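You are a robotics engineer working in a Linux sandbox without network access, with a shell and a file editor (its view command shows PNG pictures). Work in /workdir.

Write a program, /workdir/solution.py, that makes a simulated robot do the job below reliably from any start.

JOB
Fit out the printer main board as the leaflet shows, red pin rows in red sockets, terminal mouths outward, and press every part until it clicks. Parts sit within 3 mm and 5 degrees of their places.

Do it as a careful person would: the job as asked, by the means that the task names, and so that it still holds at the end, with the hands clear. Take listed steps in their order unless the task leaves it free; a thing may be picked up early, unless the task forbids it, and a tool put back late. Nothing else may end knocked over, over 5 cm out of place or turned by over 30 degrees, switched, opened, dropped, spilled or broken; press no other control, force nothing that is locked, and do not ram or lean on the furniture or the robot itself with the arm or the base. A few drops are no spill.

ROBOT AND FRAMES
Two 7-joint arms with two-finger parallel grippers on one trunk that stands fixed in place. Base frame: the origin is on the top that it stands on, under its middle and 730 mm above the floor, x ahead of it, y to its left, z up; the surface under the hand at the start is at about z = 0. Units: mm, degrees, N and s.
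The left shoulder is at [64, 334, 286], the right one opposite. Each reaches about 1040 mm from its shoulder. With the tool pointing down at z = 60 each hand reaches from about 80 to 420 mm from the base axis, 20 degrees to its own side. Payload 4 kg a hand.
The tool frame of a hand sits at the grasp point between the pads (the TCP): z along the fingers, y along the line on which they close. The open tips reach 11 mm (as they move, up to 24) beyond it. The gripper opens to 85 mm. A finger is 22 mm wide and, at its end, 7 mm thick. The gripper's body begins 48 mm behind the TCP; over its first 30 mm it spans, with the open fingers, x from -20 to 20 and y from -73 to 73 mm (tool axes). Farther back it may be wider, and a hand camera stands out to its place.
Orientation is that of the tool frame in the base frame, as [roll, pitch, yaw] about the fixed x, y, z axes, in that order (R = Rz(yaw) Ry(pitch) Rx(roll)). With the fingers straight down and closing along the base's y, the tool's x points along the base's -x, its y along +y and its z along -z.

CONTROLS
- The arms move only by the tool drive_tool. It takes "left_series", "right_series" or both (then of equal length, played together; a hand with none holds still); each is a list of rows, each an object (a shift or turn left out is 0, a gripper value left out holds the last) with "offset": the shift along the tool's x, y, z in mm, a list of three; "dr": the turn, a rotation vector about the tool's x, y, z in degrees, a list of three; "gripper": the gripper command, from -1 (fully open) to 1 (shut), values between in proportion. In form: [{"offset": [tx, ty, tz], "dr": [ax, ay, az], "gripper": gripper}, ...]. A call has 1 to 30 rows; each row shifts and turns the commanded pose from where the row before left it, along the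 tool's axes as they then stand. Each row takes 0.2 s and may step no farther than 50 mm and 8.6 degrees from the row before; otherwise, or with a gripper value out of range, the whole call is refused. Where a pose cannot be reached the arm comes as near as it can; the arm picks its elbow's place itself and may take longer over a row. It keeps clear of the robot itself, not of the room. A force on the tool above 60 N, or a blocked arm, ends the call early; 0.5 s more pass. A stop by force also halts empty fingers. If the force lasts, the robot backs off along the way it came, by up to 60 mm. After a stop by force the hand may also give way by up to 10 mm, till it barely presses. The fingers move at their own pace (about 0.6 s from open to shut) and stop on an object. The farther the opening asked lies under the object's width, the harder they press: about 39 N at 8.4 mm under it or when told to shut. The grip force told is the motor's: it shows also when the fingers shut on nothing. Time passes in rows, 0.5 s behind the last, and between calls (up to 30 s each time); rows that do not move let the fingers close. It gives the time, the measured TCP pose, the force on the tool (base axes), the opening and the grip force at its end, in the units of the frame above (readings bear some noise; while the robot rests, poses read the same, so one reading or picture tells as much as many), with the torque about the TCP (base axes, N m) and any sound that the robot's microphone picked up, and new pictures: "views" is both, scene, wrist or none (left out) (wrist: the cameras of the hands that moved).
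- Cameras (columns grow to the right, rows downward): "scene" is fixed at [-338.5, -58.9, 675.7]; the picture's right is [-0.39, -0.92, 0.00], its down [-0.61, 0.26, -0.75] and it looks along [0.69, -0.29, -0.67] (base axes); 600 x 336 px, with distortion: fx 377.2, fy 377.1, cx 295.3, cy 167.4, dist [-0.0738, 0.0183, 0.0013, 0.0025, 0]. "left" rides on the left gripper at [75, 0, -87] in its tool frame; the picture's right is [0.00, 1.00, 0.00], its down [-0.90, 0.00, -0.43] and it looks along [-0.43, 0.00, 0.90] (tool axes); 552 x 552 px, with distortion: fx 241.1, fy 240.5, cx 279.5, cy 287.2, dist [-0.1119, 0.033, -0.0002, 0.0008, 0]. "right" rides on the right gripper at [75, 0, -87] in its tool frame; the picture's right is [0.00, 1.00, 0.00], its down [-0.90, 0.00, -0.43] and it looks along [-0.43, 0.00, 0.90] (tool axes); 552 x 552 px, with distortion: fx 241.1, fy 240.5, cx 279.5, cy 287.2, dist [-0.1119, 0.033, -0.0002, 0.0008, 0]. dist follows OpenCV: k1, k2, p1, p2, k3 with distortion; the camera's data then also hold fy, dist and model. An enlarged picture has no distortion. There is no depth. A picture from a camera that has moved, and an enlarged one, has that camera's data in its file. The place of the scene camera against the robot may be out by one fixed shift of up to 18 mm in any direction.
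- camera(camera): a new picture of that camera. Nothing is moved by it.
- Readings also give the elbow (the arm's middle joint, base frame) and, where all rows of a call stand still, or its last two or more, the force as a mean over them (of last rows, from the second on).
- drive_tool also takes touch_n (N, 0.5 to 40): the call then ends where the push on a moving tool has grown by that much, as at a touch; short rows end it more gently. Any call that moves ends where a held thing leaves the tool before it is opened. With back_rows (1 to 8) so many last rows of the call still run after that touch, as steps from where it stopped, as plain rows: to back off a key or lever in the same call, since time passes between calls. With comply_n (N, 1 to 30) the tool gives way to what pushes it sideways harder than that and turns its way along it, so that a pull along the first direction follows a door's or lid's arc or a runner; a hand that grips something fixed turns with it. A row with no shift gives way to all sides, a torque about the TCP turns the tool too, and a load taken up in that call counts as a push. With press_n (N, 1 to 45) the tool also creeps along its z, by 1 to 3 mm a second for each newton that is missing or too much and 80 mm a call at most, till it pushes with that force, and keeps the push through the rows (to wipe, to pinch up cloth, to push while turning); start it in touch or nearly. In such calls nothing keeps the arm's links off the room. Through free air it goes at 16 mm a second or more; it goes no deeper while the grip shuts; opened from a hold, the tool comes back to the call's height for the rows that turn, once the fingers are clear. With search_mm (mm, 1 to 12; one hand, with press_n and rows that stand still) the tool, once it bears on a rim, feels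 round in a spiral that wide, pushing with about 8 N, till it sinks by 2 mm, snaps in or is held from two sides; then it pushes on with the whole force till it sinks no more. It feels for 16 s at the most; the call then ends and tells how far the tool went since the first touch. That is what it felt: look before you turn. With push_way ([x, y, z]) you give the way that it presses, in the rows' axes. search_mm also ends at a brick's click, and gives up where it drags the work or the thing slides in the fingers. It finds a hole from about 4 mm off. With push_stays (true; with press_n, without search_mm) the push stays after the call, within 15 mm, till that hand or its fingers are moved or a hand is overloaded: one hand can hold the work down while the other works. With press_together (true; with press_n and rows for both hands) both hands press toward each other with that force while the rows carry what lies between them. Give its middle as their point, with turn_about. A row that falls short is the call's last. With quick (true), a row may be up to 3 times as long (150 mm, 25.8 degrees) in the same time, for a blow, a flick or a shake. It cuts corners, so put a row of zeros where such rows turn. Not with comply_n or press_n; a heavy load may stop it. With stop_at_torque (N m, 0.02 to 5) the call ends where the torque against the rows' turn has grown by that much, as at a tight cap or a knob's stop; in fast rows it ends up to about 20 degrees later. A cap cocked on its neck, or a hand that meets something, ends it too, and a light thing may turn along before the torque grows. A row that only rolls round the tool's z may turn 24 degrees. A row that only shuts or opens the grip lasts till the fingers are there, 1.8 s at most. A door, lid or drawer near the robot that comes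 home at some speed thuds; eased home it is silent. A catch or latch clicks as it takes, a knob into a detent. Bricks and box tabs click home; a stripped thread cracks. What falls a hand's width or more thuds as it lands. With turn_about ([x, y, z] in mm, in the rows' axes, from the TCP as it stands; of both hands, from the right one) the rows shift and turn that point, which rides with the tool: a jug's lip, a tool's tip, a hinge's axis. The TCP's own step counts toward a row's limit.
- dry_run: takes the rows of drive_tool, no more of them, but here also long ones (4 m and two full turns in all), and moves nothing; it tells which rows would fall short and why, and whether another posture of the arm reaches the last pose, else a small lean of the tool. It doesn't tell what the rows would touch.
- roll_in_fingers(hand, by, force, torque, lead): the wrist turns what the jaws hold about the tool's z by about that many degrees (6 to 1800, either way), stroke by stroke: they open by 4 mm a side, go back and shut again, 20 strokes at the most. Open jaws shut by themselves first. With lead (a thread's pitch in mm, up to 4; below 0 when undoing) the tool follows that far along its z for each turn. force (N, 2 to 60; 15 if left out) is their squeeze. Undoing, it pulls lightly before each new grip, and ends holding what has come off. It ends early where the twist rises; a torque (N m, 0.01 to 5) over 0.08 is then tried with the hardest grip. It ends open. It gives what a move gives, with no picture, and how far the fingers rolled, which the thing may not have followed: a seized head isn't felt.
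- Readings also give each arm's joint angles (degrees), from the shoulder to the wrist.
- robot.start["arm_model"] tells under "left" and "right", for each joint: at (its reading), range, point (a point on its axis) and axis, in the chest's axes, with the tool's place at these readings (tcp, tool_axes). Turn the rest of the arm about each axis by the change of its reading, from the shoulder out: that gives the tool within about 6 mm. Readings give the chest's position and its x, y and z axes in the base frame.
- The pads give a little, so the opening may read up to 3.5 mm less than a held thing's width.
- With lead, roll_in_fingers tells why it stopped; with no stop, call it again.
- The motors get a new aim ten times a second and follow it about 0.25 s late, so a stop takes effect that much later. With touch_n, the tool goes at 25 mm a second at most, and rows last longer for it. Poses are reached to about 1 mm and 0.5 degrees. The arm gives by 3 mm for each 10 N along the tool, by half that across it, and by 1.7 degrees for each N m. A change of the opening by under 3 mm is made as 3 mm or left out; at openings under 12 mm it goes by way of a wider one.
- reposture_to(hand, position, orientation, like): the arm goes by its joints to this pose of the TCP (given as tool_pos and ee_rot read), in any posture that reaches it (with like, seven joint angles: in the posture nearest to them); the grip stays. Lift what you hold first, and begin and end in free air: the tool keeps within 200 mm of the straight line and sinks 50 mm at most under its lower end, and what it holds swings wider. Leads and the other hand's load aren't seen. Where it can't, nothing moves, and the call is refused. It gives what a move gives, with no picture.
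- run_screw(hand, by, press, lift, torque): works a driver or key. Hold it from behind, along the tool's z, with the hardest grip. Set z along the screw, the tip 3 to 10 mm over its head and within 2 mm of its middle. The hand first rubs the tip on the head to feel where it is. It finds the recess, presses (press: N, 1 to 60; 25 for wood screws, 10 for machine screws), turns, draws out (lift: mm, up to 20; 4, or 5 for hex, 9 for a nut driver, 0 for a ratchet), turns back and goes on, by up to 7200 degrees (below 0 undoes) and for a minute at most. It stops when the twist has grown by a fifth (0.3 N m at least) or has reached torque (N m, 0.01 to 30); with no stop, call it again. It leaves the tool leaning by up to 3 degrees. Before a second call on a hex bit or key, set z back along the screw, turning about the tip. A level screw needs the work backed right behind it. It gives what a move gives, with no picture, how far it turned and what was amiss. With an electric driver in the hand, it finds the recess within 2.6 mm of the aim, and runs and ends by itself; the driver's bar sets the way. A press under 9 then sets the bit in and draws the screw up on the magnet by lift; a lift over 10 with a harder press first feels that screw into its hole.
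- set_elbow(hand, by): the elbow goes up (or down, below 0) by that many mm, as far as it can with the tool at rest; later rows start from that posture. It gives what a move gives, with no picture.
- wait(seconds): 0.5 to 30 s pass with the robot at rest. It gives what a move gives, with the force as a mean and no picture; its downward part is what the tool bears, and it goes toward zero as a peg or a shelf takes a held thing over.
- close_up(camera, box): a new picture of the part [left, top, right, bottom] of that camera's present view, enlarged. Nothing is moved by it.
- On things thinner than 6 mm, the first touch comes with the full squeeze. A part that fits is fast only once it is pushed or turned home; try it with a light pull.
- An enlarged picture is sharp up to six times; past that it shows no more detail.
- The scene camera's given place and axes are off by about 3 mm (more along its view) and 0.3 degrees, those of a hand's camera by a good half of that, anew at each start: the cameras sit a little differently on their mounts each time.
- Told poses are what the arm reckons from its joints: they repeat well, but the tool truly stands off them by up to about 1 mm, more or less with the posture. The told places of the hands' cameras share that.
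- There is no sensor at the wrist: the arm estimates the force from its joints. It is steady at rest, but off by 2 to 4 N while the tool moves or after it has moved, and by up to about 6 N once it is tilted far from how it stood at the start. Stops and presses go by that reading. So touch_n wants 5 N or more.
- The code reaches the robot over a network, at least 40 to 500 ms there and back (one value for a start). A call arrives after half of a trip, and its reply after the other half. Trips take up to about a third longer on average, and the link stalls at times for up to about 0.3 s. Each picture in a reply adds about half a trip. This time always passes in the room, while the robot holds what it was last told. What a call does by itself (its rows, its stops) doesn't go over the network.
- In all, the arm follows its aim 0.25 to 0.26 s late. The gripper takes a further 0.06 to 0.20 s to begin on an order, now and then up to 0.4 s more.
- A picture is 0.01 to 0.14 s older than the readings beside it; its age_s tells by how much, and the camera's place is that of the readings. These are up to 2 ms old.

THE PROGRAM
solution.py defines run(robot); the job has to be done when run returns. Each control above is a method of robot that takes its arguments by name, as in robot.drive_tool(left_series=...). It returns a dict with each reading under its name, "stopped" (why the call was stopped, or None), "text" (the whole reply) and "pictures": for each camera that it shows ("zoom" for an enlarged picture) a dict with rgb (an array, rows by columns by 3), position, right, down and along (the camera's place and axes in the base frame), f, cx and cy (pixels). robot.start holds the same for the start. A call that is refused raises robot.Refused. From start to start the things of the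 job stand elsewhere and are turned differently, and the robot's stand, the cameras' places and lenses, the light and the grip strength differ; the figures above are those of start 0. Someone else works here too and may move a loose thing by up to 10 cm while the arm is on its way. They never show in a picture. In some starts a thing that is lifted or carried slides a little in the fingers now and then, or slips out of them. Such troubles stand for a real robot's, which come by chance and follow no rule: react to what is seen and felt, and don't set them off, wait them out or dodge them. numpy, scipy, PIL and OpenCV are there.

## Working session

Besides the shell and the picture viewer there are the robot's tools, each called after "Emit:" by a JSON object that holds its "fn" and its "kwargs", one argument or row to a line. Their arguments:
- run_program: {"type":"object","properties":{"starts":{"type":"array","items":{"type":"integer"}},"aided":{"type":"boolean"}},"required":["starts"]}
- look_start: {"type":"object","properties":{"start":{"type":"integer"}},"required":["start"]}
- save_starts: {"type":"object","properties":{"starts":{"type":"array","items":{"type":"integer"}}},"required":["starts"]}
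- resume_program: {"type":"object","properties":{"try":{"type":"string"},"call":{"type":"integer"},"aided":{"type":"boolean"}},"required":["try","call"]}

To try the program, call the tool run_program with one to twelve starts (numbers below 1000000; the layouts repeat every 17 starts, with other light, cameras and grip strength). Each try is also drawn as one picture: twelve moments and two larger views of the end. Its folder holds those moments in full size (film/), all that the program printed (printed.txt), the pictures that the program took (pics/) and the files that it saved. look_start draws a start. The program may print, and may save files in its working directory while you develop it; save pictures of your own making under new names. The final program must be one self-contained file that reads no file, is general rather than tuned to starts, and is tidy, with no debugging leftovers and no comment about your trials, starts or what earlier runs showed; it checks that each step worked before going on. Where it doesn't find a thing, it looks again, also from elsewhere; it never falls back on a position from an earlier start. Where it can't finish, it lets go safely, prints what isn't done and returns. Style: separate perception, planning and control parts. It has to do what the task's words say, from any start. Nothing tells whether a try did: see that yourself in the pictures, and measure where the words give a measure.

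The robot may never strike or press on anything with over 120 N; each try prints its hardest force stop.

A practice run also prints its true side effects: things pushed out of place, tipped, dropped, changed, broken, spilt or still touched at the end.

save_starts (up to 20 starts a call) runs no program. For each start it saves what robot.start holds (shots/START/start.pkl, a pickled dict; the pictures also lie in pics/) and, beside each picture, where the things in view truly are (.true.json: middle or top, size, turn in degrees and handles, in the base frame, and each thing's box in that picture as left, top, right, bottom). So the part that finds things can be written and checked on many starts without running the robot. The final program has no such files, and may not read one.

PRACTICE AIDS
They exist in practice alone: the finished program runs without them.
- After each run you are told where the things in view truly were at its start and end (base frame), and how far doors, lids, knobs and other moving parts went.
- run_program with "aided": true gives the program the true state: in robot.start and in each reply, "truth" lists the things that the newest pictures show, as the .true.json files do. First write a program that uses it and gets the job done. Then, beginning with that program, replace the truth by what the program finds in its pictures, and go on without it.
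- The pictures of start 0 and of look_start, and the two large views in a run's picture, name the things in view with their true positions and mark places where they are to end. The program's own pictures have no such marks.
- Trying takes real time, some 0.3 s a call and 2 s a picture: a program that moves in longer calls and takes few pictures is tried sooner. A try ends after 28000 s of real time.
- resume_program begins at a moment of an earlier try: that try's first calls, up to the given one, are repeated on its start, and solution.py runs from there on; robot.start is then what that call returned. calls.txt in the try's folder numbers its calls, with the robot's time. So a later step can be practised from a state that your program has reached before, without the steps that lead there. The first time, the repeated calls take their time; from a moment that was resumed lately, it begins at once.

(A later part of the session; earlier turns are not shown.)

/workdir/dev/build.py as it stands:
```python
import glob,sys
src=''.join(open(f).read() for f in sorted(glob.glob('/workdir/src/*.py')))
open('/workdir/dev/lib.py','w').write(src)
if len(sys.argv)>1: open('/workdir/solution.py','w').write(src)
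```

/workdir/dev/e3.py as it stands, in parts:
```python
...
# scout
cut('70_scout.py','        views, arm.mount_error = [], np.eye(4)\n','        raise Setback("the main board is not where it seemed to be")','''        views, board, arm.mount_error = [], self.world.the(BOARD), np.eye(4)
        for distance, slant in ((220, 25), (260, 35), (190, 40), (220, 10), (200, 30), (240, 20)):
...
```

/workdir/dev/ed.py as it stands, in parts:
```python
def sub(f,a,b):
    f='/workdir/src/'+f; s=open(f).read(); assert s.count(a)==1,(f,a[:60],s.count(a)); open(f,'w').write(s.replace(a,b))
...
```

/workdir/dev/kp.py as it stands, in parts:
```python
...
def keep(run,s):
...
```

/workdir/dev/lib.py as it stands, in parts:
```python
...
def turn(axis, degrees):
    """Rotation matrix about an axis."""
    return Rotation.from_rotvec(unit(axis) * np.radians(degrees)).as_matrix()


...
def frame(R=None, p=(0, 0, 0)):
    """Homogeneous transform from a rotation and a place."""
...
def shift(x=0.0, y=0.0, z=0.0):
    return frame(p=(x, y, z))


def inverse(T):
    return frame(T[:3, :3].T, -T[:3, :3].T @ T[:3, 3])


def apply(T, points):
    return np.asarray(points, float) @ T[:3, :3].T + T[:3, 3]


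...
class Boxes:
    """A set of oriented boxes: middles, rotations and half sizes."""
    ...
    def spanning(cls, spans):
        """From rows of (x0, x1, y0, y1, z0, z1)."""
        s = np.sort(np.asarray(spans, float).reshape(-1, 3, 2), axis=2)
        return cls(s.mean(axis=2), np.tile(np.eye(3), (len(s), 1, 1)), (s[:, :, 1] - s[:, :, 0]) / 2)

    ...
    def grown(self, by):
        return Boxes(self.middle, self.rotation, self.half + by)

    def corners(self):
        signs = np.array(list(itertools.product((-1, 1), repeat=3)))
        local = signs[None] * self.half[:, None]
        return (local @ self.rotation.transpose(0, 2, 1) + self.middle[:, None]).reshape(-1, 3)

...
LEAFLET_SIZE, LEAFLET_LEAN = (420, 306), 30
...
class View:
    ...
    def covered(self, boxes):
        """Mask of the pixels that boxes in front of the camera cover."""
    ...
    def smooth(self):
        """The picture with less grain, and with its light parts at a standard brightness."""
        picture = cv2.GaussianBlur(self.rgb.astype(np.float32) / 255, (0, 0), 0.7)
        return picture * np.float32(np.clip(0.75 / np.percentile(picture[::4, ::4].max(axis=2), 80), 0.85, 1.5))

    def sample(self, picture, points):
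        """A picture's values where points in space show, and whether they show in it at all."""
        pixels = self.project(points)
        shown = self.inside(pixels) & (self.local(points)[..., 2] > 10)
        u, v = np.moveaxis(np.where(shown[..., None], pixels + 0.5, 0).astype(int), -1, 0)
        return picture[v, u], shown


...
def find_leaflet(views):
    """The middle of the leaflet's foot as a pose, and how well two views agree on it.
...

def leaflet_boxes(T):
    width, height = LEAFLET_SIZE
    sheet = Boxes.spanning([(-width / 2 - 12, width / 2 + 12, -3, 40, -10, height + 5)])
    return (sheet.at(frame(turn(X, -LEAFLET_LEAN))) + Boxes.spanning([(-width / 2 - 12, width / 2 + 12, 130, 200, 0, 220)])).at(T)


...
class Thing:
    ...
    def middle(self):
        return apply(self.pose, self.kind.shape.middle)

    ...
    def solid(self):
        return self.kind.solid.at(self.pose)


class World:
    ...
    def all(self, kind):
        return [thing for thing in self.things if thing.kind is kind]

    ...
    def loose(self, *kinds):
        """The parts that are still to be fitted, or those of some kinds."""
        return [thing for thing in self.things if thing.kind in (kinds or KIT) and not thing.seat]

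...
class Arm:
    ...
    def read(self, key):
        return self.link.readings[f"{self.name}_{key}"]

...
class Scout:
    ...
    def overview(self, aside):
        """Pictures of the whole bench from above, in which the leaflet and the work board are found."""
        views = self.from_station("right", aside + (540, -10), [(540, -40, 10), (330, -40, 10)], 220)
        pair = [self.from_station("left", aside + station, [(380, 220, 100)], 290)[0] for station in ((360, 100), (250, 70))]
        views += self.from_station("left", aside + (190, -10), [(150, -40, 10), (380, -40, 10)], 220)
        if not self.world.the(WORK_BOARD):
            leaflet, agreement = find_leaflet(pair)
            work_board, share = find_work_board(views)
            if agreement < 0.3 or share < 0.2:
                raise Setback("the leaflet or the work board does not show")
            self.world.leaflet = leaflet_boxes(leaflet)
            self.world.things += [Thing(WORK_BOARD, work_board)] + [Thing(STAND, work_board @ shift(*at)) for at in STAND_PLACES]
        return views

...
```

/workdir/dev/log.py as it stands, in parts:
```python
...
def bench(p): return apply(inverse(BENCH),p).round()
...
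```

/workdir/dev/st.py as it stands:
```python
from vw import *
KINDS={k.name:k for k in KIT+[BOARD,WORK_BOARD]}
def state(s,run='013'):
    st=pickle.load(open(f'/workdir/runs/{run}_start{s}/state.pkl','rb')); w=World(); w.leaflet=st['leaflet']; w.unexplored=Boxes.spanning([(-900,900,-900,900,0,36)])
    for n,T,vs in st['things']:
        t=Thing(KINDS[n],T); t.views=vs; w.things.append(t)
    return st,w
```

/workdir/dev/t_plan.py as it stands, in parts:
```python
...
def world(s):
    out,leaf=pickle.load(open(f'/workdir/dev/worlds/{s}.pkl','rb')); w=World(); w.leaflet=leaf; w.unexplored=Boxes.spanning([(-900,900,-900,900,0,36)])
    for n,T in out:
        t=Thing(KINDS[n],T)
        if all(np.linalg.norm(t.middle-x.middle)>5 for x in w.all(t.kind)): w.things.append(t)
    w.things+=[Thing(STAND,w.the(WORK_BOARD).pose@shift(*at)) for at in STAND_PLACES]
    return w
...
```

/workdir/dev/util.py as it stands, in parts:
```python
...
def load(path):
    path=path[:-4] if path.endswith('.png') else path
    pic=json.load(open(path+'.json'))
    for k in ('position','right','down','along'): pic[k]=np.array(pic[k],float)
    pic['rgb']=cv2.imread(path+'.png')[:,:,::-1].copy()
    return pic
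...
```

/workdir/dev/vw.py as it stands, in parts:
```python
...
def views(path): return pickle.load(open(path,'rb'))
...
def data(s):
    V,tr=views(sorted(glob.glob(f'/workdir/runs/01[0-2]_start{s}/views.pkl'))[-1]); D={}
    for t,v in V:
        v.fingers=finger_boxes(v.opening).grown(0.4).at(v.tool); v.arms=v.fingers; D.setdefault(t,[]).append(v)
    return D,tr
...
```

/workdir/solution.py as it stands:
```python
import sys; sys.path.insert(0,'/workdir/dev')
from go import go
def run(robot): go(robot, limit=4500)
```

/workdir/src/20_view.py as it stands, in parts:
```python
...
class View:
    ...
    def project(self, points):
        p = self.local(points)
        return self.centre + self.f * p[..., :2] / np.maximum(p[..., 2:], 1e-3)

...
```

```bash
cd /workdir && cat dev/t_plan.py dev/top.py dev/log.py; cat src/05_boxes.py | head -90
```

```text
from st import *
from fake import Fake
import time
def world(s):
    out,leaf=pickle.load(open(f'/workdir/dev/worlds/{s}.pkl','rb')); w=World(); w.leaflet=leaf; w.unexplored=Boxes.spanning([(-900,900,-900,900,0,36)])
    for n,T in out:
        t=Thing(KINDS[n],T)
        if all(np.linalg.norm(t.middle-x.middle)>5 for x in w.all(t.kind)): w.things.append(t)
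    w.things+=[Thing(STAND,w.the(WORK_BOARD).pose@shift(*at)) for at in STAND_PLACES]
    return w
def lean(T): return np.degrees(np.arccos(min(1,-T[2,2])))*(1 if T[2,0]>0 else -1)
def desc(t):
    g=t.grip.hold; return 't%.0f %s w%.0f s%.0f %.0f>%.0f %s c%.1f'%(np.degrees(np.arccos(np.clip(t.part.pose[2,2],-1,1))),t.arm.name[0]+("" if t.grip.square else " ROUGH tl%.0f"%np.degrees(np.arcsin(t.pick.tool[2,1]))),t.grip.width,np.degrees(np.arccos(min(1,-g[2,2]))),lean(t.pick.tool),lean(t.put.tool),t.seat.carrier.name[-5:] if t.seat else apply(inverse(BENCH),t.goal[:3,3])[:2].round().astype(int),t.cost)
def play(s,w,quiet=False):
    c=Crew(Fake(s),w); t00=time.time(); n=0; worst=0
    for seat in STEPS:
        out=[]; bad=False
        if not [x for x in w.loose() if x.kind is seat.kind]: continue
        for k in range(5):
            t0=time.time(); t=Planner(c,seat).next_transfer(); worst=max(worst,time.time()-t0)
            if not t:
                bad=True; out.append('NONE '+str([(apply(inverse(BENCH),x.middle).round(),round(np.degrees(np.arccos(np.clip(x.pose[2,2],-1,1))))) for x in w.all(seat.kind) if not x.seat])); break
            n+=1; bad|=bool(t.seat) and t.cost>(23 if seat.slant>45 else 10)
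            with w.supposing(t.part,shift(z=-500)):
                way=t.arm.reach.path(t.pick.posture,t.put.posture,c.obstacles(t.arm)+w.unexplored,hand_boxes(t.grip.width)+t.part.kind.solid.at(t.grip.hold))
            top=max(t.arm.reach.kin.forward(q)[2][0][2,3] for q in way) if way else -1; bad|=top<0 or top>220 or not t.grip.square
            out.append(('' if t.part.kind is seat.kind else t.part.kind.name+' ')+desc(t)+' p%d/%.0f %.0fs'%(len(way or []),top,time.time()-t0))
            if t.seat is seat: t.part.pose=t.goal; t.part.seat=seat; break
            t.part.pose=t.goal if t.seat else w.settled(t.part.kind,laid_flat(t.part.kind,t.goal))
        if not quiet or bad or len(out)>3: print(s,seat.kind.name[:6],' | '.join(out),flush=True)
    print(s,'transfers',n,'time %.0f worst %.0f'%(time.time()-t00,worst),flush=True)
if __name__=='__main__':
    for s in sys.argv[1:]:
        if s!='q': play(int(s),world(s),'q' in sys.argv)
from t_plan import *
def top(w,centre,r=110,size=500,extra=None):
    im=np.full((size,size,3),235,np.uint8); k=size/2/r
    def px(p): q=apply(inverse(BENCH),p); return np.stack([(q[...,0]-centre[0])*k+size/2,size/2-(q[...,1]-centre[1])*k],-1)
    def draw(B,col,fill=True):
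        for i in range(len(B)):
            h=cv2.convexHull(px(B[i:i+1].corners()).astype(np.float32)).astype(np.int32)
            cv2.fillPoly(im,[h],col) if fill else cv2.polylines(im,[h],True,col,1)
    draw(w.the(WORK_BOARD).solid[:1],(200,200,200)); draw(w.the(WORK_BOARD).solid[1:],(120,120,120)); draw(w.leaflet[:1],(255,200,200),False)
    low=w.leaflet[:1].corners(); low=low[low[:,2]<60]; cv2.polylines(im,[cv2.convexHull(px(low).astype(np.float32)).astype(np.int32)],True,(255,0,0),1)
    C={RED:(0,0,220),YELLOW:(0,210,230),LIME:(60,200,60),GREEN:(40,100,20),ORANGE:(0,120,255),BLUE:(255,100,0),NAVY:(120,30,0),BLACK:(20,20,20),GREY:(130,130,130),WHITE:(255,255,255),GOLD:(0,170,200)}
    for t in w.things:
        if t.kind is WORK_BOARD: continue
        B=t.kind.shape.boxes.at(t.pose)
        for i in np.argsort([B[i:i+1].corners()[:,2].max() for i in range(len(B))]): draw(B[i:i+1],C[t.kind.shape.colours[i]])
    if extra is not None: draw(extra,(200,0,200),False)
    for g in range(-300,900,50):
        cv2.putText(im,str(g),(int((g-centre[0])*k+size/2),size-4),0,0.4,(0,0,0)); cv2.putText(im,str(g),(2,int(size/2-(g-centre[1])*k)),0,0.4,(0,0,0))
    return im
if __name__=='__main__':
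    ims=[]
    for s,kind,i in ((2,YELLOW_FUSE,0),(11,YELLOW_FUSE,0),(11,RED_FUSE,0),(15,RED_FUSE,0),(9,DRIVER,None),(4,RED_FUSE,0)):
        w=world(s); p=w.all(kind)[i] if i is not None else max(w.all(kind),key=lambda t:apply(inverse(BENCH),t.middle)[1])
        im=top(w,apply(inverse(BENCH),p.middle),90,460); cv2.putText(im,'%s %s z%.0f'%(s,kind.name,p.middle[2]),(40,16),0,0.6,(0,0,0),2); ims.append(im)
    cv2.imwrite('/workdir/dev/o.png',np.vstack([np.hstack(ims[:3]),np.hstack(ims[3:])]))
"""dev logging helpers"""
import sys; sys.path.insert(0,'/workdir/dev')
import lib
from lib import *
import pickle,time
np.set_printoptions(precision=1,suppress=True,linewidth=170)
NAMES={'stepper driver':'stepper driver','radio module':'radio module','red fuse':'board fuse','yellow fuse':'board fuse','green terminal':'terminal block','orange terminal':'terminal block','fan bridge':'fan bridge','fan':'driver fan','main board':'printer main board','work board':'small work board'}
class Tap:
    def __init__(s,link):
        s.link=link; s.truth=link.robot.start.get('truth') or []; s.n=0; call=link.call
        def call2(c,**k):
            r=call(c,**k); s.n+=1
            if r.get('truth'): s.truth=r['truth']
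            return r
        link.call=call2
    def err(s,kind,T):
        m=apply(T,kind.shape.middle); c=[t for t in s.truth if t['name']==NAMES[kind.name]]
        if not c: return 'no truth'
        t=min(c,key=lambda t:np.linalg.norm(m-t['centre']))
        return 'err %s tilt %.0f/%d'%(m-t['centre'],np.degrees(np.arccos(np.clip(T[2,2],-1,1))),t['tilt'])
def bench(p): return apply(inverse(BENCH),p).round()
class Trace:
    """writes every call to trace.txt"""
    def __init__(s,crew,name='trace.txt'):
        s.f=open(name,'w'); link=crew.link; call=link.call; s.n=0; s.crew=crew; s.t0=time.time(); s.texts=open('texts.txt','w')
        s.limit=1e9
        def call2(c,**k):
            if time.time()-s.t0>s.limit: s.limit=1e9; raise TimeoutError('real time limit')
            try: r=call(c,**k)
            except link.robot.Refused as e:
                s.say('REFUSED',c,k.get('hand'),np.round(k.get('like',[])),str(e)[:150]); raise
            s.n+=1
            h=k.get('hand') or k.get('camera') or ('left' if 'left_series' in k else 'right')
            rows=k.get(h+'_series'); what=''
            if rows: what='%d rows %s g%s'%(len(rows),np.round(np.sum([x.get('offset',[0,0,0]) for x in rows],axis=0),2),[round(x['gripper'],2) for x in rows if 'gripper' in x])
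            opts={a:b for a,b in k.items() if a not in('left_series','right_series','hand','position','orientation','like','camera')}
            R=link.readings
            s.f.write('%d t%.1f r%.0f %s %s %s %s -> p%s F%s gap %.1f %s\n'%(s.n,R['t'],time.time()-s.t0,c[:9],h[0],what,opts or '',np.array(R[h+'_tool_pos']),np.array(R[h+'_contact_force']),R[h+'_finger_gap'],'' if c=='close_up' else r.get('stopped') or ''))
            extra={a:b for a,b in r.items() if not a.startswith(('left','right','chest')) and a not in('t','text','pictures','stopped','truth')}
            if extra: s.f.write('    %s\n'%extra)
            s.texts.write('--- %d\n%s\n'%(s.n,r['text'])); s.f.flush(); s.texts.flush()
            return r
        link.call=call2
    def say(s,*a): s.f.write('  # '+' '.join(str(x) for x in a)+'\n'); s.f.flush()
def pose6(T): return '%s %s'%(np.round(T[:3,3],2).tolist(),np.round(Rotation.from_matrix(T[:3,:3]).as_rotvec(degrees=True),1).tolist())
def restore(robot,s,run='013'):
    from st import state
    st,w=state(s,run); w.things+=[Thing(STAND,w.the(WORK_BOARD).pose@shift(*p)) for p in STAND_PLACES]
    c=Crew(robot,w)
    for h,a in c.arms.items(): a.mount_error,a.offsets=st['arms'][h]; a.aim=a.pose
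    return w,c
class Boxes:
    """A set of oriented boxes: middles, rotations and half sizes."""

    def __init__(self, middle=(), rotation=(), half=()):
        self.middle = np.asarray(middle, float).reshape(-1, 3)
        self.rotation = np.asarray(rotation, float).reshape(-1, 3, 3)
        self.half = np.asarray(half, float).reshape(-1, 3)

    @classmethod
    def spanning(cls, spans):
        """From rows of (x0, x1, y0, y1, z0, z1)."""
        s = np.sort(np.asarray(spans, float).reshape(-1, 3, 2), axis=2)
        return cls(s.mean(axis=2), np.tile(np.eye(3), (len(s), 1, 1)), (s[:, :, 1] - s[:, :, 0]) / 2)

    @classmethod
    def column(cls, x, y, radius, z0, z1):
        """Four crossed boxes that cover an upright cylinder."""
        half = [radius, radius * np.sin(np.pi / 8), (z1 - z0) / 2]
        return cls([[x, y, (z0 + z1) / 2]] * 4, turns(2, np.arange(4) * np.pi / 4), [half] * 4)

    def __len__(self):
        return len(self.middle)

    def __add__(self, other):
        return Boxes(np.vstack([self.middle, other.middle]), np.vstack([self.rotation, other.rotation]),
                     np.vstack([self.half, other.half]))

    def __getitem__(self, which):
        return Boxes(self.middle[which], self.rotation[which], self.half[which])

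    def at(self, T):
        """The boxes carried to a pose, or to each of a stack of poses."""
        T = np.asarray(T).reshape(-1, 1, 4, 4)
        R = T[..., :3, :3]
        middle = (R @ self.middle[..., None])[..., 0] + T[..., :3, 3]
        return Boxes(middle, R @ self.rotation, np.tile(self.half, (len(T), 1)))

    def grown(self, by):
        return Boxes(self.middle, self.rotation, self.half + by)

    def corners(self):
        signs = np.array(list(itertools.product((-1, 1), repeat=3)))
        local = signs[None] * self.half[:, None]
        return (local @ self.rotation.transpose(0, 2, 1) + self.middle[:, None]).reshape(-1, 3)

    def distances(self, points):
        """Distance of each point to each box (zero inside)."""
        points = np.reshape(points, (-1, 3))
        local = (points[None] - self.middle[:, None]) @ self.rotation
        return np.linalg.norm(np.maximum(np.abs(local) - self.half[:, None], 0), axis=2).T

    def clearances(self, other, far=20.0):
        """For each of these boxes, its least gap to the others (below 0 if they overlap), up to far."""
        result = np.full(len(self), float(far))
        if not len(other) or not len(self):
            return result
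        reach = np.linalg.norm(self.half, axis=1)
        i, j = np.nonzero(other.distances(self.middle) < reach[:, None] + far)
        if not len(i):
            return result
        back = self.rotation[i].transpose(0, 2, 1)
        R = back @ other.rotation[j]
        t = (back @ (other.middle[j] - self.middle[i])[..., None])[..., 0]
        a, b, size = self.half[i], other.half[j], np.abs(R)
        gap = np.maximum((np.abs(t) - a - (size @ b[..., None])[..., 0]).max(axis=1),
                         (np.abs(t[:, None] @ R) - a[:, None] @ size - b[:, None])[:, 0].max(axis=1))
        n, p = [1, 2, 0], [2, 0, 1]
        cross = (np.abs(t[:, p, None] * R[:, n] - t[:, n, None] * R[:, p])
                 - a[:, n, None] * size[:, p] - a[:, p, None] * size[:, n]
                 - b[:, None, n] * size[:, :, p] - b[:, None, p] * size[:, :, n])
        length = np.sqrt(np.maximum(1 - R ** 2, 0))
        cross = np.where(length > 0.02, cross / np.maximum(length, 0.02), -np.inf)
        np.minimum.at(result, i, np.maximum(gap, cross.max(axis=(1, 2))))
        return result

    def entries(self, origin, directions):
        """Where rays origin + t * direction enter each box: t (inf if they miss), rays by boxes."""
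        start = ((origin - self.middle)[:, None] @ self.rotation)
        way = directions[None] @ self.rotation
        with np.errstate(divide="ignore", invalid="ignore"):
            step = 1 / np.where(np.abs(way) < 1e-9, 1e-9, way)
        centre, spread = -start * step, np.abs(step) * self.half[:, None]
        near, far = centre - spread, centre + spread
        near = np.maximum(np.maximum(near[..., 0], near[..., 1]), near[..., 2])
        far = np.minimum(np.minimum(far[..., 0], far[..., 1]), far[..., 2])
        return np.where((near < far) & (near > 0), near, np.inf).T
```

```bash
cd /workdir && python3 - <<'E'
import json,glob
for s in (9,15):
    seen=set()
    for f in glob.glob(f'shots/{s}/pics/*.true.json'):
        d=json.load(open(f))
        items=d if isinstance(d,list) else d.get('things',d)
        for t in items:
            k=(t['name'],tuple(t.get('centre',[])))
            if k in seen: continue
            seen.add(k)
            if 'driver' in t['name'] and s==15: continue
            print(s,{a:b for a,b in t.items() if a!='box'})
E
ls dev runs | head -120
```

```text
9 {'name': 'printer main board', 'centre': [263.0, -249.0, 39.0], 'size': [164.0, 108.0, 53.0], 'yaw': -45.0, 'tilt': 0, 'foot_top_z': [12.0, 65.0]}
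9 {'name': 'stepper driver', 'centre': [133.0, -66.0, 19.0], 'size': [15.0, 20.0, 22.0], 'yaw': 25.0, 'tilt': 104, 'foot_top_z': [9.0, 29.0]}
9 {'name': 'stepper driver', 'centre': [155.0, -43.0, 19.0], 'size': [15.0, 20.0, 22.0], 'yaw': 134.0, 'tilt': 104, 'foot_top_z': [9.0, 29.0]}
9 {'name': 'stepper driver', 'centre': [288.0, -139.0, 19.0], 'size': [15.0, 20.0, 22.0], 'yaw': -94.0, 'tilt': 104, 'foot_top_z': [9.0, 29.0]}
9 {'name': 'stepper driver', 'centre': [96.0, -113.0, 19.0], 'size': [15.0, 20.0, 22.0], 'yaw': 154.0, 'tilt': 104, 'foot_top_z': [9.0, 29.0]}
9 {'name': 'stepper driver', 'centre': [171.0, 24.0, 7.0], 'size': [15.0, 20.0, 22.0], 'yaw': 8.0, 'tilt': 104, 'foot_top_z': [-3.0, 17.0]}
9 {'name': 'radio module', 'centre': [163.0, -156.0, 19.0], 'size': [26.0, 34.0, 13.0], 'yaw': -45.0, 'tilt': 0, 'foot_top_z': [12.0, 25.0]}
9 {'name': 'board fuse', 'centre': [255.0, -401.0, 14.0], 'size': [19.0, 6.0, 19.0], 'yaw': -11.0, 'tilt': 87, 'foot_top_z': [11.0, 18.0]}
9 {'name': 'board fuse', 'centre': [161.0, -356.0, 2.0], 'size': [19.0, 6.0, 19.0], 'yaw': -98.0, 'tilt': 87, 'foot_top_z': [-1.0, 6.0]}
9 {'name': 'terminal block', 'centre': [448.0, -307.0, 19.0], 'size': [24.0, 13.0, 21.0], 'yaw': 171.0, 'tilt': 90, 'foot_top_z': [12.0, 25.0]}
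9 {'name': 'terminal block', 'centre': [201.0, -337.0, 19.0], 'size': [14.0, 13.0, 21.0], 'yaw': -176.0, 'tilt': 90, 'foot_top_z': [12.0, 25.0]}
9 {'name': 'fan bridge', 'centre': [81.0, -180.0, 26.0], 'size': [164.0, 48.0, 9.0], 'yaw': -45.0, 'tilt': 0, 'foot_top_z': [21.0, 30.0]}
9 {'name': 'driver fan', 'centre': [339.0, -368.0, 19.0], 'size': [40.0, 40.0, 14.0], 'yaw': -131.0, 'tilt': 0, 'foot_top_z': [12.0, 26.0]}
9 {'name': 'main board leaflet', 'centre': [390.0, -11.0, 133.0], 'size': [420.0, 193.0, 265.0], 'yaw': -39.0, 'tilt': 0, 'foot_top_z': [0.0, 265.0]}
15 {'name': 'printer main board', 'centre': [263.0, -249.0, 39.0], 'size': [164.0, 108.0, 53.0], 'yaw': -45.0, 'tilt': 0, 'foot_top_z': [12.0, 65.0]}
15 {'name': 'radio module', 'centre': [173.0, -41.0, 19.0], 'size': [26.0, 34.0, 13.0], 'yaw': 116.0, 'tilt': 0, 'foot_top_z': [12.0, 25.0]}
15 {'name': 'board fuse', 'centre': [401.0, -226.0, 2.0], 'size': [19.0, 6.0, 19.0], 'yaw': 20.0, 'tilt': 87, 'foot_top_z': [-1.0, 6.0]}
15 {'name': 'board fuse', 'centre': [366.0, -372.0, 14.0], 'size': [19.0, 6.0, 19.0], 'yaw': 20.0, 'tilt': 87, 'foot_top_z': [11.0, 18.0]}
15 {'name': 'terminal block', 'centre': [341.0, -200.0, 19.0], 'size': [24.0, 13.0, 21.0], 'yaw': 104.0, 'tilt': 90, 'foot_top_z': [12.0, 25.0]}
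15 {'name': 'terminal block', 'centre': [217.0, -434.0, 7.0], 'size': [14.0, 13.0, 21.0], 'yaw': -83.0, 'tilt': 90, 'foot_top_z': [0.0, 13.0]}
15 {'name': 'fan bridge', 'centre': [81.0, -180.0, 26.0], 'size': [164.0, 48.0, 9.0], 'yaw': -45.0, 'tilt': 0, 'foot_top_z': [21.0, 30.0]}
15 {'name': 'main board leaflet', 'centre': [510.0, -177.0, 133.0], 'size': [420.0, 193.0, 265.0], 'yaw': -46.0, 'tilt': 0, 'foot_top_z': [0.0, 265.0]}
dev:
__pycache__
a.txt
b.txt
b3_0.pkl
b3_7.pkl
board.pkl
board2.pkl
build.py
cal.pkl
cal_0.pkl
cal_8.pkl
cat0.py
collect.py
dbg.py
dim2.py
dim_bridge.pkl
dim_driver.pkl
dim_fan.pkl
dim_green.pkl
dim_orange.pkl
dim_radio.pkl
dim_red.pkl
dim_yellow.pkl
dims.py
e1.py
e2.py
e3.py
e4.py
ed.py
explore.py
fake.py
go.py
go0.sh
kp.py
lib.py
loc_0.pkl
loc_8.pkl
log.py
m_board.py
m_board2.py
m_board3.py
m_parts.py
m_parts2.py
mkworld.py
mon.sh
mon.txt
o.png
pl_a.txt
poses.pkl
probe1.py
rep0.py
see0.py
sheet.py
src_bak1
src_bak2
src_bak3
src_bak4
st.py
t1.py
t10.py
t11.py
t12.py
t13.py
t14.py
t15.py
t16.py
t17.py
t18.py
t19.py
t2.py
t20.py
t21.py
t22.py
t23.py
t24.py
t25.py
t26.py
t3.py
t4.py
t5.py
t6.py
t7.py
t8.py
t9.py
t_board.py
t_col.py
t_leads.py
t_leaf.py
t_park.py
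t_plan.py
t_surv.py
tf.py
top.py
tr.py
ts.py
tt.py
util.py
vw.py
worlds

runs:
002_start1
003_start0
004_start0
005_start0
005_start11
005_start13
005_start16
005_start6
005_start7
006_start0
007_start0
008_start0
009_start0
010_start13
010_start6
011_start0
011_start1
011_start10
```

```bash
cd /workdir/dev && cat > t27.py <<'E'
from t_plan import *
import json,glob
for s in range(17):
    tr=None
    for f in glob.glob(f'/workdir/shots/{s}/pics/*.true.json'):
        d=json.load(open(f)); items=d if isinstance(d,list) else d.get('things',d)
        for t in items:
            if 'leaflet' in t['name']: tr=t
    w=world(s); L=w.leaflet
    T=frame(L.rotation[1],L.middle[1])@shift(0,-165,-110)
    Tt=frame(turn(Z,tr['yaw']),(*tr['centre'][:2],0))@shift(0,-96.5,0)
    D=inverse(Tt)@T
    near=[]
    for p in w.loose():
        c=apply(inverse(Tt),p.solid.corners())
        dx=np.maximum(np.abs(c[:,0])-210,0); dy=np.maximum(-c[:,1],0)
        d=np.hypot(dx,dy).min()
        if d<45: near.append((p.kind.name[:8],round(d),c.mean(axis=0).round()))
    print(s,'est in true',D[:3,3].round(1),'yaw %.1f'%np.degrees(np.arctan2(D[1,0],D[0,0])),near)
E
OMP_NUM_THREADS=1 python3 t27.py
```

```text
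0 est in true [ 0.6 -3.3  0. ] yaw -0.3 [('stepper ', 40, array([-223.,  -53.,    7.]))]
1 est in true [ 2.1 -5.1  0. ] yaw 1.2 [('red fuse', 5, array([174., -17.,   2.]))]
2 est in true [ 2.3 -2.5  0. ] yaw 2.5 [('stepper ', 29, array([-119.,  -44.,   13.])), ('radio mo', 35, array([-38., -54.,  20.])), ('green te', 12, array([101., -23.,  12.]))]
3 est in true [-0.5  3.1  0. ] yaw 4.7 [('stepper ', 44, array([-264.,   -5.,   13.])), ('stepper ', 30, array([-197.,  -42.,   19.])), ('red fuse', 28, array([-75., -40.,  14.]))]
4 est in true [ 1.1 -3.3  0. ] yaw -1.5 []
5 est in true [ 1.8 -3.7  0. ] yaw -0.5 [('radio mo', 26, array([-214.,  -37.,   14.])), ('stepper ', 43, array([-100.,  -58.,   19.])), ('green te', 41, array([138., -57.,  20.]))]
6 est in true [ 2.8 -7.4  0. ] yaw 0.0 [('yellow f', 30, array([  3., -40.,   2.]))]
7 est in true [ 4.8 -4.4  0. ] yaw 0.8 [('radio mo', 38, array([-129.,  -56.,   20.]))]
8 est in true [ 0.6 -6.8  0. ] yaw -1.3 [('stepper ', 14, array([-116.,  -27.,   12.]))]
9 est in true [-1.7 -6.2  0. ] yaw 0.7 [('stepper ', 0, array([-192.,  -14.,    7.]))]
10 est in true [ 0.2 -3.6  0. ] yaw -0.8 [('stepper ', 10, array([-164.,  -24.,    7.])), ('stepper ', 20, array([-119.,  -34.,    7.])), ('orange t', 34, array([  6., -47.,   6.]))]
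11 est in true [ 3.4 -2.5  0. ] yaw -1.0 []
12 est in true [ 2.6 -3.1  0. ] yaw -0.5 [('stepper ', 16, array([-188.,  -27.,   10.]))]
13 est in true [ 1.3 -0.9  0. ] yaw 1.0 [('stepper ', 28, array([-246.,  -21.,   11.])), ('radio mo', 37, array([-137.,  -58.,   20.])), ('stepper ', 23, array([-32., -37.,  19.]))]
14 est in true [ 2.3 -7.2  0. ] yaw -1.5 [('stepper ', 33, array([-197.,  -45.,   19.])), ('stepper ', 1, array([-142.,  -13.,    7.])), ('green te', 36, array([-20., -49.,  18.]))]
15 est in true [ 4.  -4.4  0. ] yaw 0.7 [('stepper ', 21, array([-210.,  -28.,   12.])), ('green te', 26, array([-101.,  -43.,   18.])), ('red fuse', 3, array([-41., -15.,   2.]))]
16 est in true [ 3.6 -3.5  0. ] yaw 0.7 [('stepper ', 37, array([-231.,  -44.,   19.])), ('orange t', 16, array([163., -31.,  13.]))]
```

```bash
cd /workdir && ls runs | tr '\n' ' '; ls runs/013_start9 runs/013_start9/pics | head -60 | tr '\n' ' '; cat dev/mkworld.py dev/st.py | head -70
```

```text
002_start1 003_start0 004_start0 005_start0 005_start11 005_start13 005_start16 005_start6 005_start7 006_start0 007_start0 008_start0 009_start0 010_start13 010_start6 011_start0 011_start1 011_start10 011_start11 011_start12 011_start2 011_start3 011_start4 011_start5 011_start7 011_start8 011_start9 012_start14 012_start15 012_start16 013_start0 013_start13 013_start6 013_start9 014_start13 015_start0 016_start0 017_start0 018_start0 018_start13 018_start6 018_start9 019_start0 020_start0 020_start1 020_start13 020_start16 020_start3 020_start4 020_start5 020_start6 runs/013_start9: calls.txt film film.png pics printed.txt solution.py state.pkl  runs/013_start9/pics: 000_left.json 000_left.png 000_right.json 000_right.png 000_scene.json 000_scene.png 005_zoom.json 005_zoom.png 006_zoom.json 006_zoom.png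 010_zoom.json 010_zoom.png 012_zoom.json 012_zoom.png 014_zoom.json 014_zoom.png 015_zoom.json 015_zoom.png 019_zoom.json 019_zoom.png 022_zoom.json 022_zoom.png 026_zoom.json 026_zoom.png 028_zoom.json 028_zoom.png 032_zoom.json 032_zoom.png 035_zoom.json 035_zoom.png 037_zoom.json 037_zoom.png 040_zoom.json 040_zoom.png 043_zoom.json 043_zoom.png 044_zoom.json 044_zoom.png 048_zoom.json 048_zoom.png 050_zoom.json 050_zoom.png 052_zoom.json 052_zoom.png 053_zoom.json 053_zoom.png 056_zoom.json 056_zoom.png 058_zoom.json 058_zoom.png from st import *
cal={**pickle.load(open('/workdir/dev/cal_0.pkl','rb')),**pickle.load(open('/workdir/dev/cal_8.pkl','rb'))}
BY={'stepper driver':[DRIVER],'radio module':[RADIO],'board fuse':[RED_FUSE,YELLOW_FUSE],'terminal block':[GREEN_TERMINAL,ORANGE_TERMINAL],'fan bridge':[BRIDGE],'driver fan':[FAN]}
for s in map(int,sys.argv[1:]):
    if s==9:
        st,w=state(9); out=[(t.kind.name,t.pose) for t in w.things]; leaf=w.leaflet
    else:
        D,tr=data(s); w=World()
        for vs in D.values():
            for v in vs: v.correct(cal[s,v.hand][0])
        leaf=leaflet_boxes(find_leaflet(D['leaf'])[0]); wb=find_work_board(D['survey'])[0]; w.things=[Thing(WORK_BOARD,wb)]
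        out=[('work board',wb),('main board',w.settled(BOARD,cal[s,'right'][1]))]
        for tag,vs in D.items():
            if isinstance(tag,tuple) and tag[0] in BY:
                r=max((recognise(k,vs,np.array(tag[1])) for k in BY[tag[0]]),key=lambda x:x.merit)
                print('R',s,r.kind.name.replace(' ','_'),'%.2f %.2f %.1f'%(r.match,r.support,np.linalg.norm(apply(r.pose,r.kind.shape.middle)-tag[1])),tag[1])
                if r.credible: out.append((r.kind.name,w.settled(r.kind,r.pose)))
                else: print(s,tag,'not credible %.2f %.2f'%(r.match,r.support))
    pickle.dump((out,leaf),open(f'/workdir/dev/worlds/{s}.pkl','wb')); print(s,len(out),flush=True)
from vw import *
KINDS={k.name:k for k in KIT+[BOARD,WORK_BOARD]}
def state(s,run='013'):
    st=pickle.load(open(f'/workdir/runs/{run}_start{s}/state.pkl','rb')); w=World(); w.leaflet=st['leaflet']; w.unexplored=Boxes.spanning([(-900,900,-900,900,0,36)])
    for n,T,vs in st['things']:
        t=Thing(KINDS[n],T); t.views=vs; w.things.append(t)
    return st,w
```

```bash
cd /workdir/dev && cat > t28.py <<'E'
from t_plan import *
st,w=state(9)
p=[t for t in w.all(DRIVER) if np.linalg.norm(t.middle-(171,24,7))<10][0]
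ims=[]
Tt=frame(turn(Z,-39),(390,-11,0))@shift(0,-96.5,0)
for v in p.views[:3]:
    im=v.rgb
    if im.ndim!=3: im=cv2.imdecode(im,1)
    im=np.ascontiguousarray(im[...,::-1]); 
    for a,b,c in (((-210,0,0),(210,0,0),(0,0,255)),((-210,0,0),(-210,153,265),(0,255,0))):
        pts=apply(Tt,np.linspace(a,b,200)); px=v.project(pts); px=px[0] if isinstance(px,tuple) else px
        for q in px[::2]: cv2.circle(im,(int(q[0]),int(q[1])),1,c,-1)
    ims.append(im)
cv2.imwrite('o.png',np.hstack(ims))
E
OMP_NUM_THREADS=1 python3 t28.py; grep -n "def " ../src/20_view.py
```

```text
11:def ramp(value, middle, width):
18:    def __init__(self, rgb, f, cx, cy, told, mount_error, opening):
26:    def correct(self, mount_error):
30:    def local(self, points):
33:    def project(self, points):
37:    def rays(self, pixels):
41:    def on_level(self, pixels, z):
46:    def inside(self, pixels, border=0):
51:    def scale(self, point):
55:    def covered(self, boxes):
67:    def smooth(self):
72:    def sample(self, picture, points):
80:def likeness(rgb, colour):
95:def camera_pose(picture):
```

View /workdir/dev/o.png

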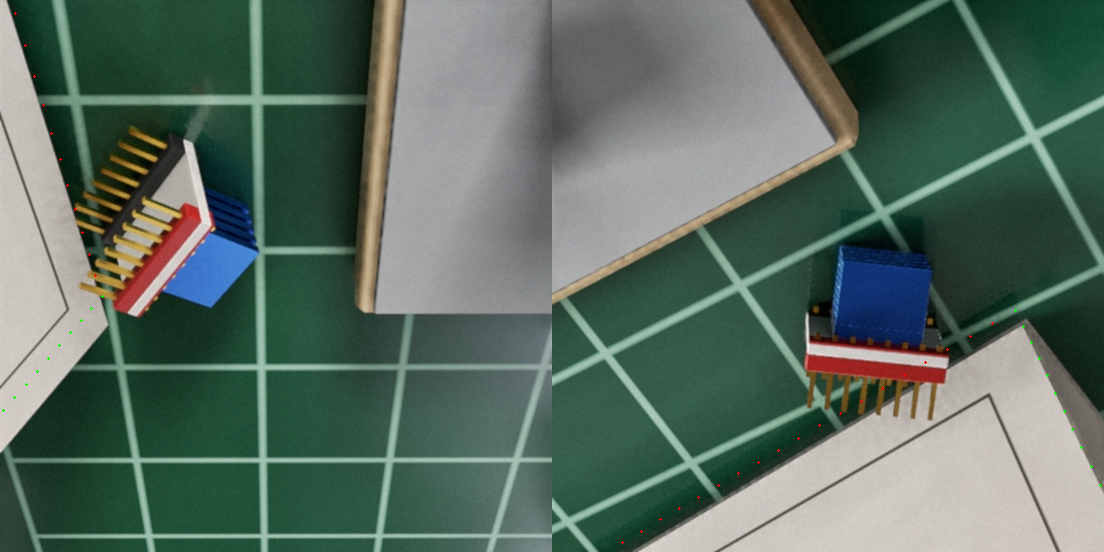

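```bash
cd /workdir/dev && cat > t29.py <<'E'
from t_plan import *
import json,glob
def true_leaflet(s):
    for f in glob.glob(f'/workdir/shots/{s%17}/pics/*.true.json'):
        d=json.load(open(f)); items=d if isinstance(d,list) else d.get('things',d)
        for t in items:
            if 'leaflet' in t['name']: return frame(turn(Z,t['yaw']),(*t['centre'][:2],0))@shift(0,-96.5,0)
def items(run,s):
    f=open(f'/workdir/runs/{run}_start{s}/keep.pkl','rb')
    while True:
        try: yield pickle.load(f)
        except EOFError: return
if __name__=='__main__':
  for s in (0,1,3,4,5,6,13,16):
    L=next(x for x in items('020',s) if x[1]=='plan')[-1]
    D=inverse(true_leaflet(s))@frame(L.rotation[1],L.middle[1])@shift(0,-165,-110)
    print(s,'est in true',D[:3,3].round(1),'yaw %.1f'%np.degrees(np.arctan2(D[1,0],D[0,0])))
E
OMP_NUM_THREADS=1 python3 t29.py; cat vw.py | head -40; cat fake.py; cat ../src/20_view.py | sed -n 1,80p
```

```text
0 est in true [ 0.3 -0.1  0. ] yaw 1.0
1 est in true [-2.  -2.9  0. ] yaw 0.0
3 est in true [-0.6 -7.8  0. ] yaw -1.8
4 est in true [ 1.1 -3.3  0. ] yaw -1.3
5 est in true [ 5.7 -6.5  0. ] yaw 3.0
6 est in true [ 2.8 -7.5  0. ] yaw 0.5
13 est in true [ 3.4 -3.9  0. ] yaw 1.0
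16 est in true [ 3.6 -2.5  0. ] yaw 0.5
import sys; sys.path.insert(0,'/workdir/dev')
import lib; from lib import *
import pickle
from sheet import sheet
def views(path): return pickle.load(open(path,'rb'))
np.set_printoptions(precision=2,suppress=True,linewidth=170)
def vrect(v,T,z,ar,br,res,grid=10,axes=(0,1,2)):
    a=np.arange(ar[0],ar[1],res);b=np.arange(br[1],br[0],-res)
    aa,bb=np.meshgrid(a,b); P=np.zeros(aa.shape+(3,)); P[...,axes[0]]=aa;P[...,axes[1]]=bb;P[...,axes[2]]=z
    uv=v.project(apply(T,P)).astype(np.float32)
    im=cv2.remap(v.rgb[:,:,::-1].copy(),uv[...,0],uv[...,1],cv2.INTER_CUBIC)
    im=(255*(im/255.)**0.75).astype(np.uint8)
    if grid:
        o=im.copy()
        for x in np.arange(np.ceil(ar[0]/grid)*grid,ar[1],grid):
            c=int(round((x-ar[0])/res)); cv2.line(o,(c,0),(c,im.shape[0]),(255,0,255),1)
        for y in np.arange(np.ceil(br[0]/grid)*grid,br[1],grid):
            c=int(round((br[1]-y)/res)); cv2.line(o,(0,c),(im.shape[1],c),(255,0,255),1)
        im=cv2.addWeighted(im,0.65,o,0.35,0)
        for x in np.arange(np.ceil(ar[0]/grid)*grid,ar[1],grid):
            cv2.putText(im,'%g'%x,(int((x-ar[0])/res)-8,10),0,0.35,(0,0,255),1)
        for y in np.arange(np.ceil(br[0]/grid)*grid,br[1],grid):
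            cv2.putText(im,'%g'%y,(0,int((br[1]-y)/res)+4),0,0.35,(0,0,255),1)
    return im
def tri(obs):
    A=np.zeros((3,3));b=np.zeros(3)
    for v,px in obs:
        d=v.rays(np.array(px,float)); M=np.eye(3)-np.outer(d,d); A+=M;b+=M@v.eye
    P=np.linalg.solve(A,b)
    return P,[np.round(v.project(P)-px,1).tolist() for v,px in obs]
import glob
def data(s):
    V,tr=views(sorted(glob.glob(f'/workdir/runs/01[0-2]_start{s}/views.pkl'))[-1]); D={}
    for t,v in V:
        v.fingers=finger_boxes(v.opening).grown(0.4).at(v.tool); v.arms=v.fingers; D.setdefault(t,[]).append(v)
    return D,tr
STARTS=[s for s in range(17) if s!=9]
def eul(T): return Rotation.from_matrix(T[:3,:3]).as_euler('xyz',degrees=True)
def show(S,T,v,zoom=2,reach=0.6,found=True,blockers=Boxes()):
    im=cv2.resize((255*(v.rgb[:,:,::-1]/255.)**0.7).astype(np.uint8),None,fx=zoom,fy=zoom,interpolation=cv2.INTER_CUBIC)
import sys; sys.path.insert(0,'/workdir/dev')
from lib import *
import pickle,json,glob
class Fake:
    """kinematic stand-in for dry checks"""
    class Refused(Exception): pass
    def __init__(s,n):
        s.start=pickle.load(open(f'/workdir/shots/{n}/start.pkl','rb')); th={}
        for f in glob.glob(f'/workdir/shots/{n}/pics/*.true.json'):
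            for t in json.load(open(f))['things']: th[t['name'],tuple(t['centre'])]=t
        s.start['truth']=list(th.values()); s.r={k:v for k,v in s.start.items() if k not in('pictures',)}; s.r.update(stopped=None,text='')
        s.reach={h:Reach(Kinematics(s.start['arm_model'][h],np.array(s.start['chest position']))) for h in HANDS}; s.n=0
    def set(s,h,q):
        T=s.reach[h].kin.forward(q)[2][0]; s.r[h+'_joint angles']=np.degrees(q); s.r[h+'_tool_pos']=T[:3,3]; s.r[h+'_ee_rot']=Rotation.from_matrix(T[:3,:3]).as_euler('xyz',degrees=True)
    def T(s,h): return frame(Rotation.from_euler('xyz',s.r[h+'_ee_rot'],degrees=True).as_matrix(),s.r[h+'_tool_pos'])
    def reposture_to(s,hand,position,orientation,like): s.n+=1; s.set(hand,np.radians(like)); return dict(s.r)
    def drive_tool(s,**k):
        for h in HANDS:
            for row in k.get(h+'_series',[]):
                if 'gripper' in row: s.r[h+'_finger_gap']=42.5*(1-row['gripper'])
                if 'offset' in row:
                    T=s.T(h)@frame(Rotation.from_rotvec(row['dr'],degrees=True).as_matrix(),row['offset']); s.set(h,s.reach[h].follow(np.radians(s.r[h+'_joint angles']),T))
        return dict(s.r)
    def close_up(s,camera,box):
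        C=s.T(camera)@CAMERA_MOUNT
        return {'text':'','pictures':{'zoom':dict(rgb=np.zeros((8,8,3),np.uint8),f=500,cx=4,cy=4,position=C[:3,3],right=C[:3,0],down=C[:3,1],along=C[:3,2])}}
# ======================================================================
# Perception: pictures and colours
# ======================================================================

# colour: hue, its spread, least saturation, least brightness
HUES = {RED: (0, 11, 0.32, 0.07), ORANGE: (23.5, 11.5, 0.28, 0.08), YELLOW: (50, 11, 0.36, 0.20),
        GOLD: (42, 14, 0.33, 0.08), LIME: (129, 12, 0.28, 0.07), GREEN: (140, 22, 0.17, 0.04),
        BLUE: (217, 14, 0.50, 0.08), NAVY: (225, 16, 0.34, 0.08)}


def ramp(value, middle, width):
    return np.clip((value - middle) / width + 0.5, 0, 1)


class View:
    """A picture without distortion, with the pose of the camera that took it."""

    def __init__(self, rgb, f, cx, cy, told, mount_error, opening):
        self.rgb, self.f, self.centre = rgb, float(f), np.array([cx, cy], float)
        self.told, self.opening = told, opening
        self.tool = told @ inverse(CAMERA_MOUNT)
        self.fingers = finger_boxes(opening).grown(0.4).at(self.tool)
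        self.arms = self.fingers    # all of the robot that may show
        self.correct(mount_error)

    def correct(self, mount_error):
        self.pose = self.told @ mount_error
        self.eye = self.pose[:3, 3]

    def local(self, points):
        return (np.asarray(points, float) - self.eye) @ self.pose[:3, :3]

    def project(self, points):
        p = self.local(points)
        return self.centre + self.f * p[..., :2] / np.maximum(p[..., 2:], 1e-3)

    def rays(self, pixels):
        xy = (np.asarray(pixels, float) - self.centre) / self.f
        return unit(np.concatenate([xy, np.ones(xy.shape[:-1] + (1,))], axis=-1) @ self.pose[:3, :3].T)

    def on_level(self, pixels, z):
        """Where the pixels' rays meet the level z."""
        rays = self.rays(pixels)
        return self.eye + rays * ((z - self.eye[2]) / np.minimum(rays[..., 2:], -1e-3))

    def inside(self, pixels, border=0):
        rows, columns = self.rgb.shape[:2]
        u, v = pixels[..., 0], pixels[..., 1]
        return (u >= border) & (v >= border) & (u <= columns - 1 - border) & (v <= rows - 1 - border)

    def scale(self, point):
        """Pixels to the millimetre at a point."""
        return self.f / self.local(point)[..., 2]

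    def covered(self, boxes):
        """Mask of the pixels that boxes in front of the camera cover."""
        rows, columns = self.rgb.shape[:2]
        pixels = np.stack(np.meshgrid(np.arange(1, columns, 3), np.arange(1, rows, 3)), axis=-1)
        rays = self.rays(pixels.reshape(-1, 2))
        mask = np.zeros(len(rays), bool)
        for i, (middle, half) in enumerate(zip(boxes.middle - self.eye, boxes.half)):
            toward = np.nonzero((rays @ middle) ** 2 >= middle @ middle - half @ half)[0]
            mask[toward] |= np.isfinite(boxes[[i]].entries(self.eye, rays[toward])[:, 0])
        return cv2.resize(mask.reshape(pixels.shape[:2]).astype(np.uint8), (columns, rows), interpolation=cv2.INTER_NEAREST) > 0

    def smooth(self):
        """The picture with less grain, and with its light parts at a standard brightness."""
        picture = cv2.GaussianBlur(self.rgb.astype(np.float32) / 255, (0, 0), 0.7)
        return picture * np.float32(np.clip(0.75 / np.percentile(picture[::4, ::4].max(axis=2), 80), 0.85, 1.5))

    def sample(self, picture, points):
        """A picture's values where points in space show, and whether they show in it at all."""
        pixels = self.project(points)
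        shown = self.inside(pixels) & (self.local(points)[..., 2] > 10)
        u, v = np.moveaxis(np.where(shown[..., None], pixels + 0.5, 0).astype(int), -1, 0)
        return picture[v, u], shown


def likeness(rgb, colour):
```

```bash
cd /workdir/dev && cat > e5.py <<'E'
from ed import *
sub('27_find','''def leaflet_boxes(T):
    width, height = LEAFLET_SIZE
    sheet = Boxes.spanning([(-width / 2 - 12, width / 2 + 12, -3, 40, -10, height + 5)])
''','''def along_foot(T, views):
    """The leaflet's pose T, moved onto the line where its white margin meets the bench."""
    whiteness = [np.where(view.covered(view.arms.grown(3)), np.nan, view.smooth.min(axis=2)) for view in views]
    line = np.linspace(-0.48, 0.48, 100)[:, None] * LEAFLET_SIZE[0] * X + Z

    def contrast(pose):
        steps = []
        for view, picture in zip(views, whiteness):
            (before, behind), shown = view.sample(picture, apply(pose, line + [[-1.5 * Y], [1.5 * Y]]))
            steps.append((behind - before)[shown.all(axis=0)])
        return np.nansum(np.clip(np.concatenate(steps), 0, 0.3))

    return max((T @ frame(turn(Z, degrees), back * Y) for degrees in np.arange(-6, 6.1, 0.3) for back in range(-8, 17)), key=contrast)


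def leaflet_boxes(T):
    width, height = LEAFLET_SIZE
    sheet = Boxes.spanning([(-width / 2 - 8, width / 2 + 8, -1.5, 40, -2, height + 5)])
''')
sub('70_scout','leaflet_boxes(leaflet)','leaflet_boxes(along_foot(leaflet, views + pair))')
E
cat ed.py; python3 e5.py && python3 build.py && cat > t30.py <<'E'
from t29 import *
for s in STARTS:
    D,tr=data(s); t0=time.time()
    T=find_leaflet(D['leaf'])[0]; T2=along_foot(T,D['survey']+D['leaf']); o=[]
    for A in (T,T2):
        E=inverse(true_leaflet(s))@A; o.append('%s yaw %.1f'%(E[:2,3].round(1),np.degrees(np.arctan2(E[1,0],E[0,0]))))
    print(s,len(D['survey']),*o,'%.1fs'%(time.time()-t0))
E
OMP_NUM_THREADS=1 python3 t30.py
```

```text
def sub(f,a,b):
    f='/workdir/src/'+f; s=open(f).read(); assert s.count(a)==1,(f,a[:60],s.count(a)); open(f,'w').write(s.replace(a,b))
def cut(f,a,b,new):
    """replace from a (incl) up to b (excl; None = end)"""
    f='/workdir/src/'+f; s=open(f).read(); assert s.count(a)==1,(f,a[:60],s.count(a)); i=s.index(a); j=len(s) if b is None else s.index(b,i+1)
    open(f,'w').write(s[:i]+new+s[j:])Traceback (most recent call last):
  File "/workdir/dev/e5.py", line 2, in <module>
    sub('27_find','''def leaflet_boxes(T):
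    ~~~^^^^^^^^^^^^^^^^^^^^^^^^^^^^^^^^^^^
        width, height = LEAFLET_SIZE
        ^^^^^^^^^^^^^^^^^^^^^^^^^^^^
    ...<18 lines>...
        sheet = Boxes.spanning([(-width / 2 - 8, width / 2 + 8, -1.5, 40, -2, height + 5)])
        ^^^^^^^^^^^^^^^^^^^^^^^^^^^^^^^^^^^^^^^^^^^^^^^^^^^^^^^^^^^^^^^^^^^^^^^^^^^^^^^^^^^
    ''')
    ^^^^
  File "/workdir/dev/ed.py", line 2, in sub
    f='/workdir/src/'+f; s=open(f).read(); assert s.count(a)==1,(f,a[:60],s.count(a)); open(f,'w').write(s.replace(a,b))
                           ~~~~^^^
FileNotFoundError: [Errno 2] No such file or directory: '/workdir/src/27_find'
python3.13: can't open file '/workdir/dev/t30.py': [Errno 2] No such file or directory
```

```bash
cd /workdir/dev && cat > ed.py <<'E'
def path(f): return '/workdir/src/'+f+('' if f.endswith('.py') else '.py')
def sub(f,a,b):
    f=path(f); s=open(f).read(); assert s.count(a)==1,(f,a[:60],s.count(a)); open(f,'w').write(s.replace(a,b))
def cut(f,a,b,new):
    """replace from a (incl) up to b (excl; None = end)"""
    f=path(f); s=open(f).read(); assert s.count(a)==1,(f,a[:60],s.count(a)); i=s.index(a); j=len(s) if b is None else s.index(b,i+1)
    open(f,'w').write(s[:i]+new+s[j:])
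E
cp -r ../src src_bak5; python3 e5.py && python3 build.py; cat > t30.py <<'E'
from t29 import *
for s in STARTS:
    D,tr=data(s); t0=time.time()
    T=find_leaflet(D['leaf'])[0]; T2=along_foot(T,D['survey']+D['leaf']); o=[]
    for A in (T,T2):
        E=inverse(true_leaflet(s))@A; o.append('%s yaw %.1f'%(E[:2,3].round(1),np.degrees(np.arctan2(E[1,0],E[0,0]))))
    print(s,len(D['survey']),*o,'%.1fs'%(time.time()-t0))
E
OMP_NUM_THREADS=1 python3 t30.py
```

```text
0 4 [0.2 1.1] yaw 2.0 [0.2 2.1] yaw -0.1 1.0s
1 4 [-2.  -2.6] yaw -0.3 [-2.   2.4] yaw 0.3 1.0s
2 4 [ 0.5 -4.8] yaw 0.2 [0.4 2.2] yaw 0.2 1.1s
3 4 [-2.5  1.9] yaw 4.7 [-2.9  6.9] yaw 5.0 1.1s
4 4 [ 3.1 -2.6] yaw -0.0 [3.1 1.4] yaw -0.3 1.0s
5 4 [ 5.8 -5. ] yaw 0.7 [ 5.7 -0. ] yaw 0.4 1.0s
6 4 [ 2.8 -7.5] yaw 0.5 [2.7 0.5] yaw 0.2 1.0s
7 4 [ 4.5 -7.2] yaw 0.2 [ 4.4 -1.2] yaw -0.1 1.1s
8 4 [ 0.6 -5. ] yaw -0.3 [0.6 1. ] yaw 0.3 1.0s
10 4 [ 0.3 -2.4] yaw -1.0 [0.3 1.6] yaw -0.1 0.9s
11 4 [ 3.4 -1.5] yaw -1.0 [3.5 2.5] yaw -0.1 1.0s
12 4 [ 0.4 -6.9] yaw 0.2 [0.3 0.1] yaw -0.4 0.9s
13 4 [ 1.4 -2.9] yaw 1.0 [1.3 1.1] yaw 0.4 0.9s
14 4 [ 0.2 -8.7] yaw -2.5 [0.7 2.3] yaw 0.2 0.9s
15 4 [ 4.  -6.8] yaw -0.0 [4.  4.2] yaw 0.9 1.0s
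16 4 [ 3.6 -0.6] yaw 0.0 [3.6 3.4] yaw 0.3 1.0s
```

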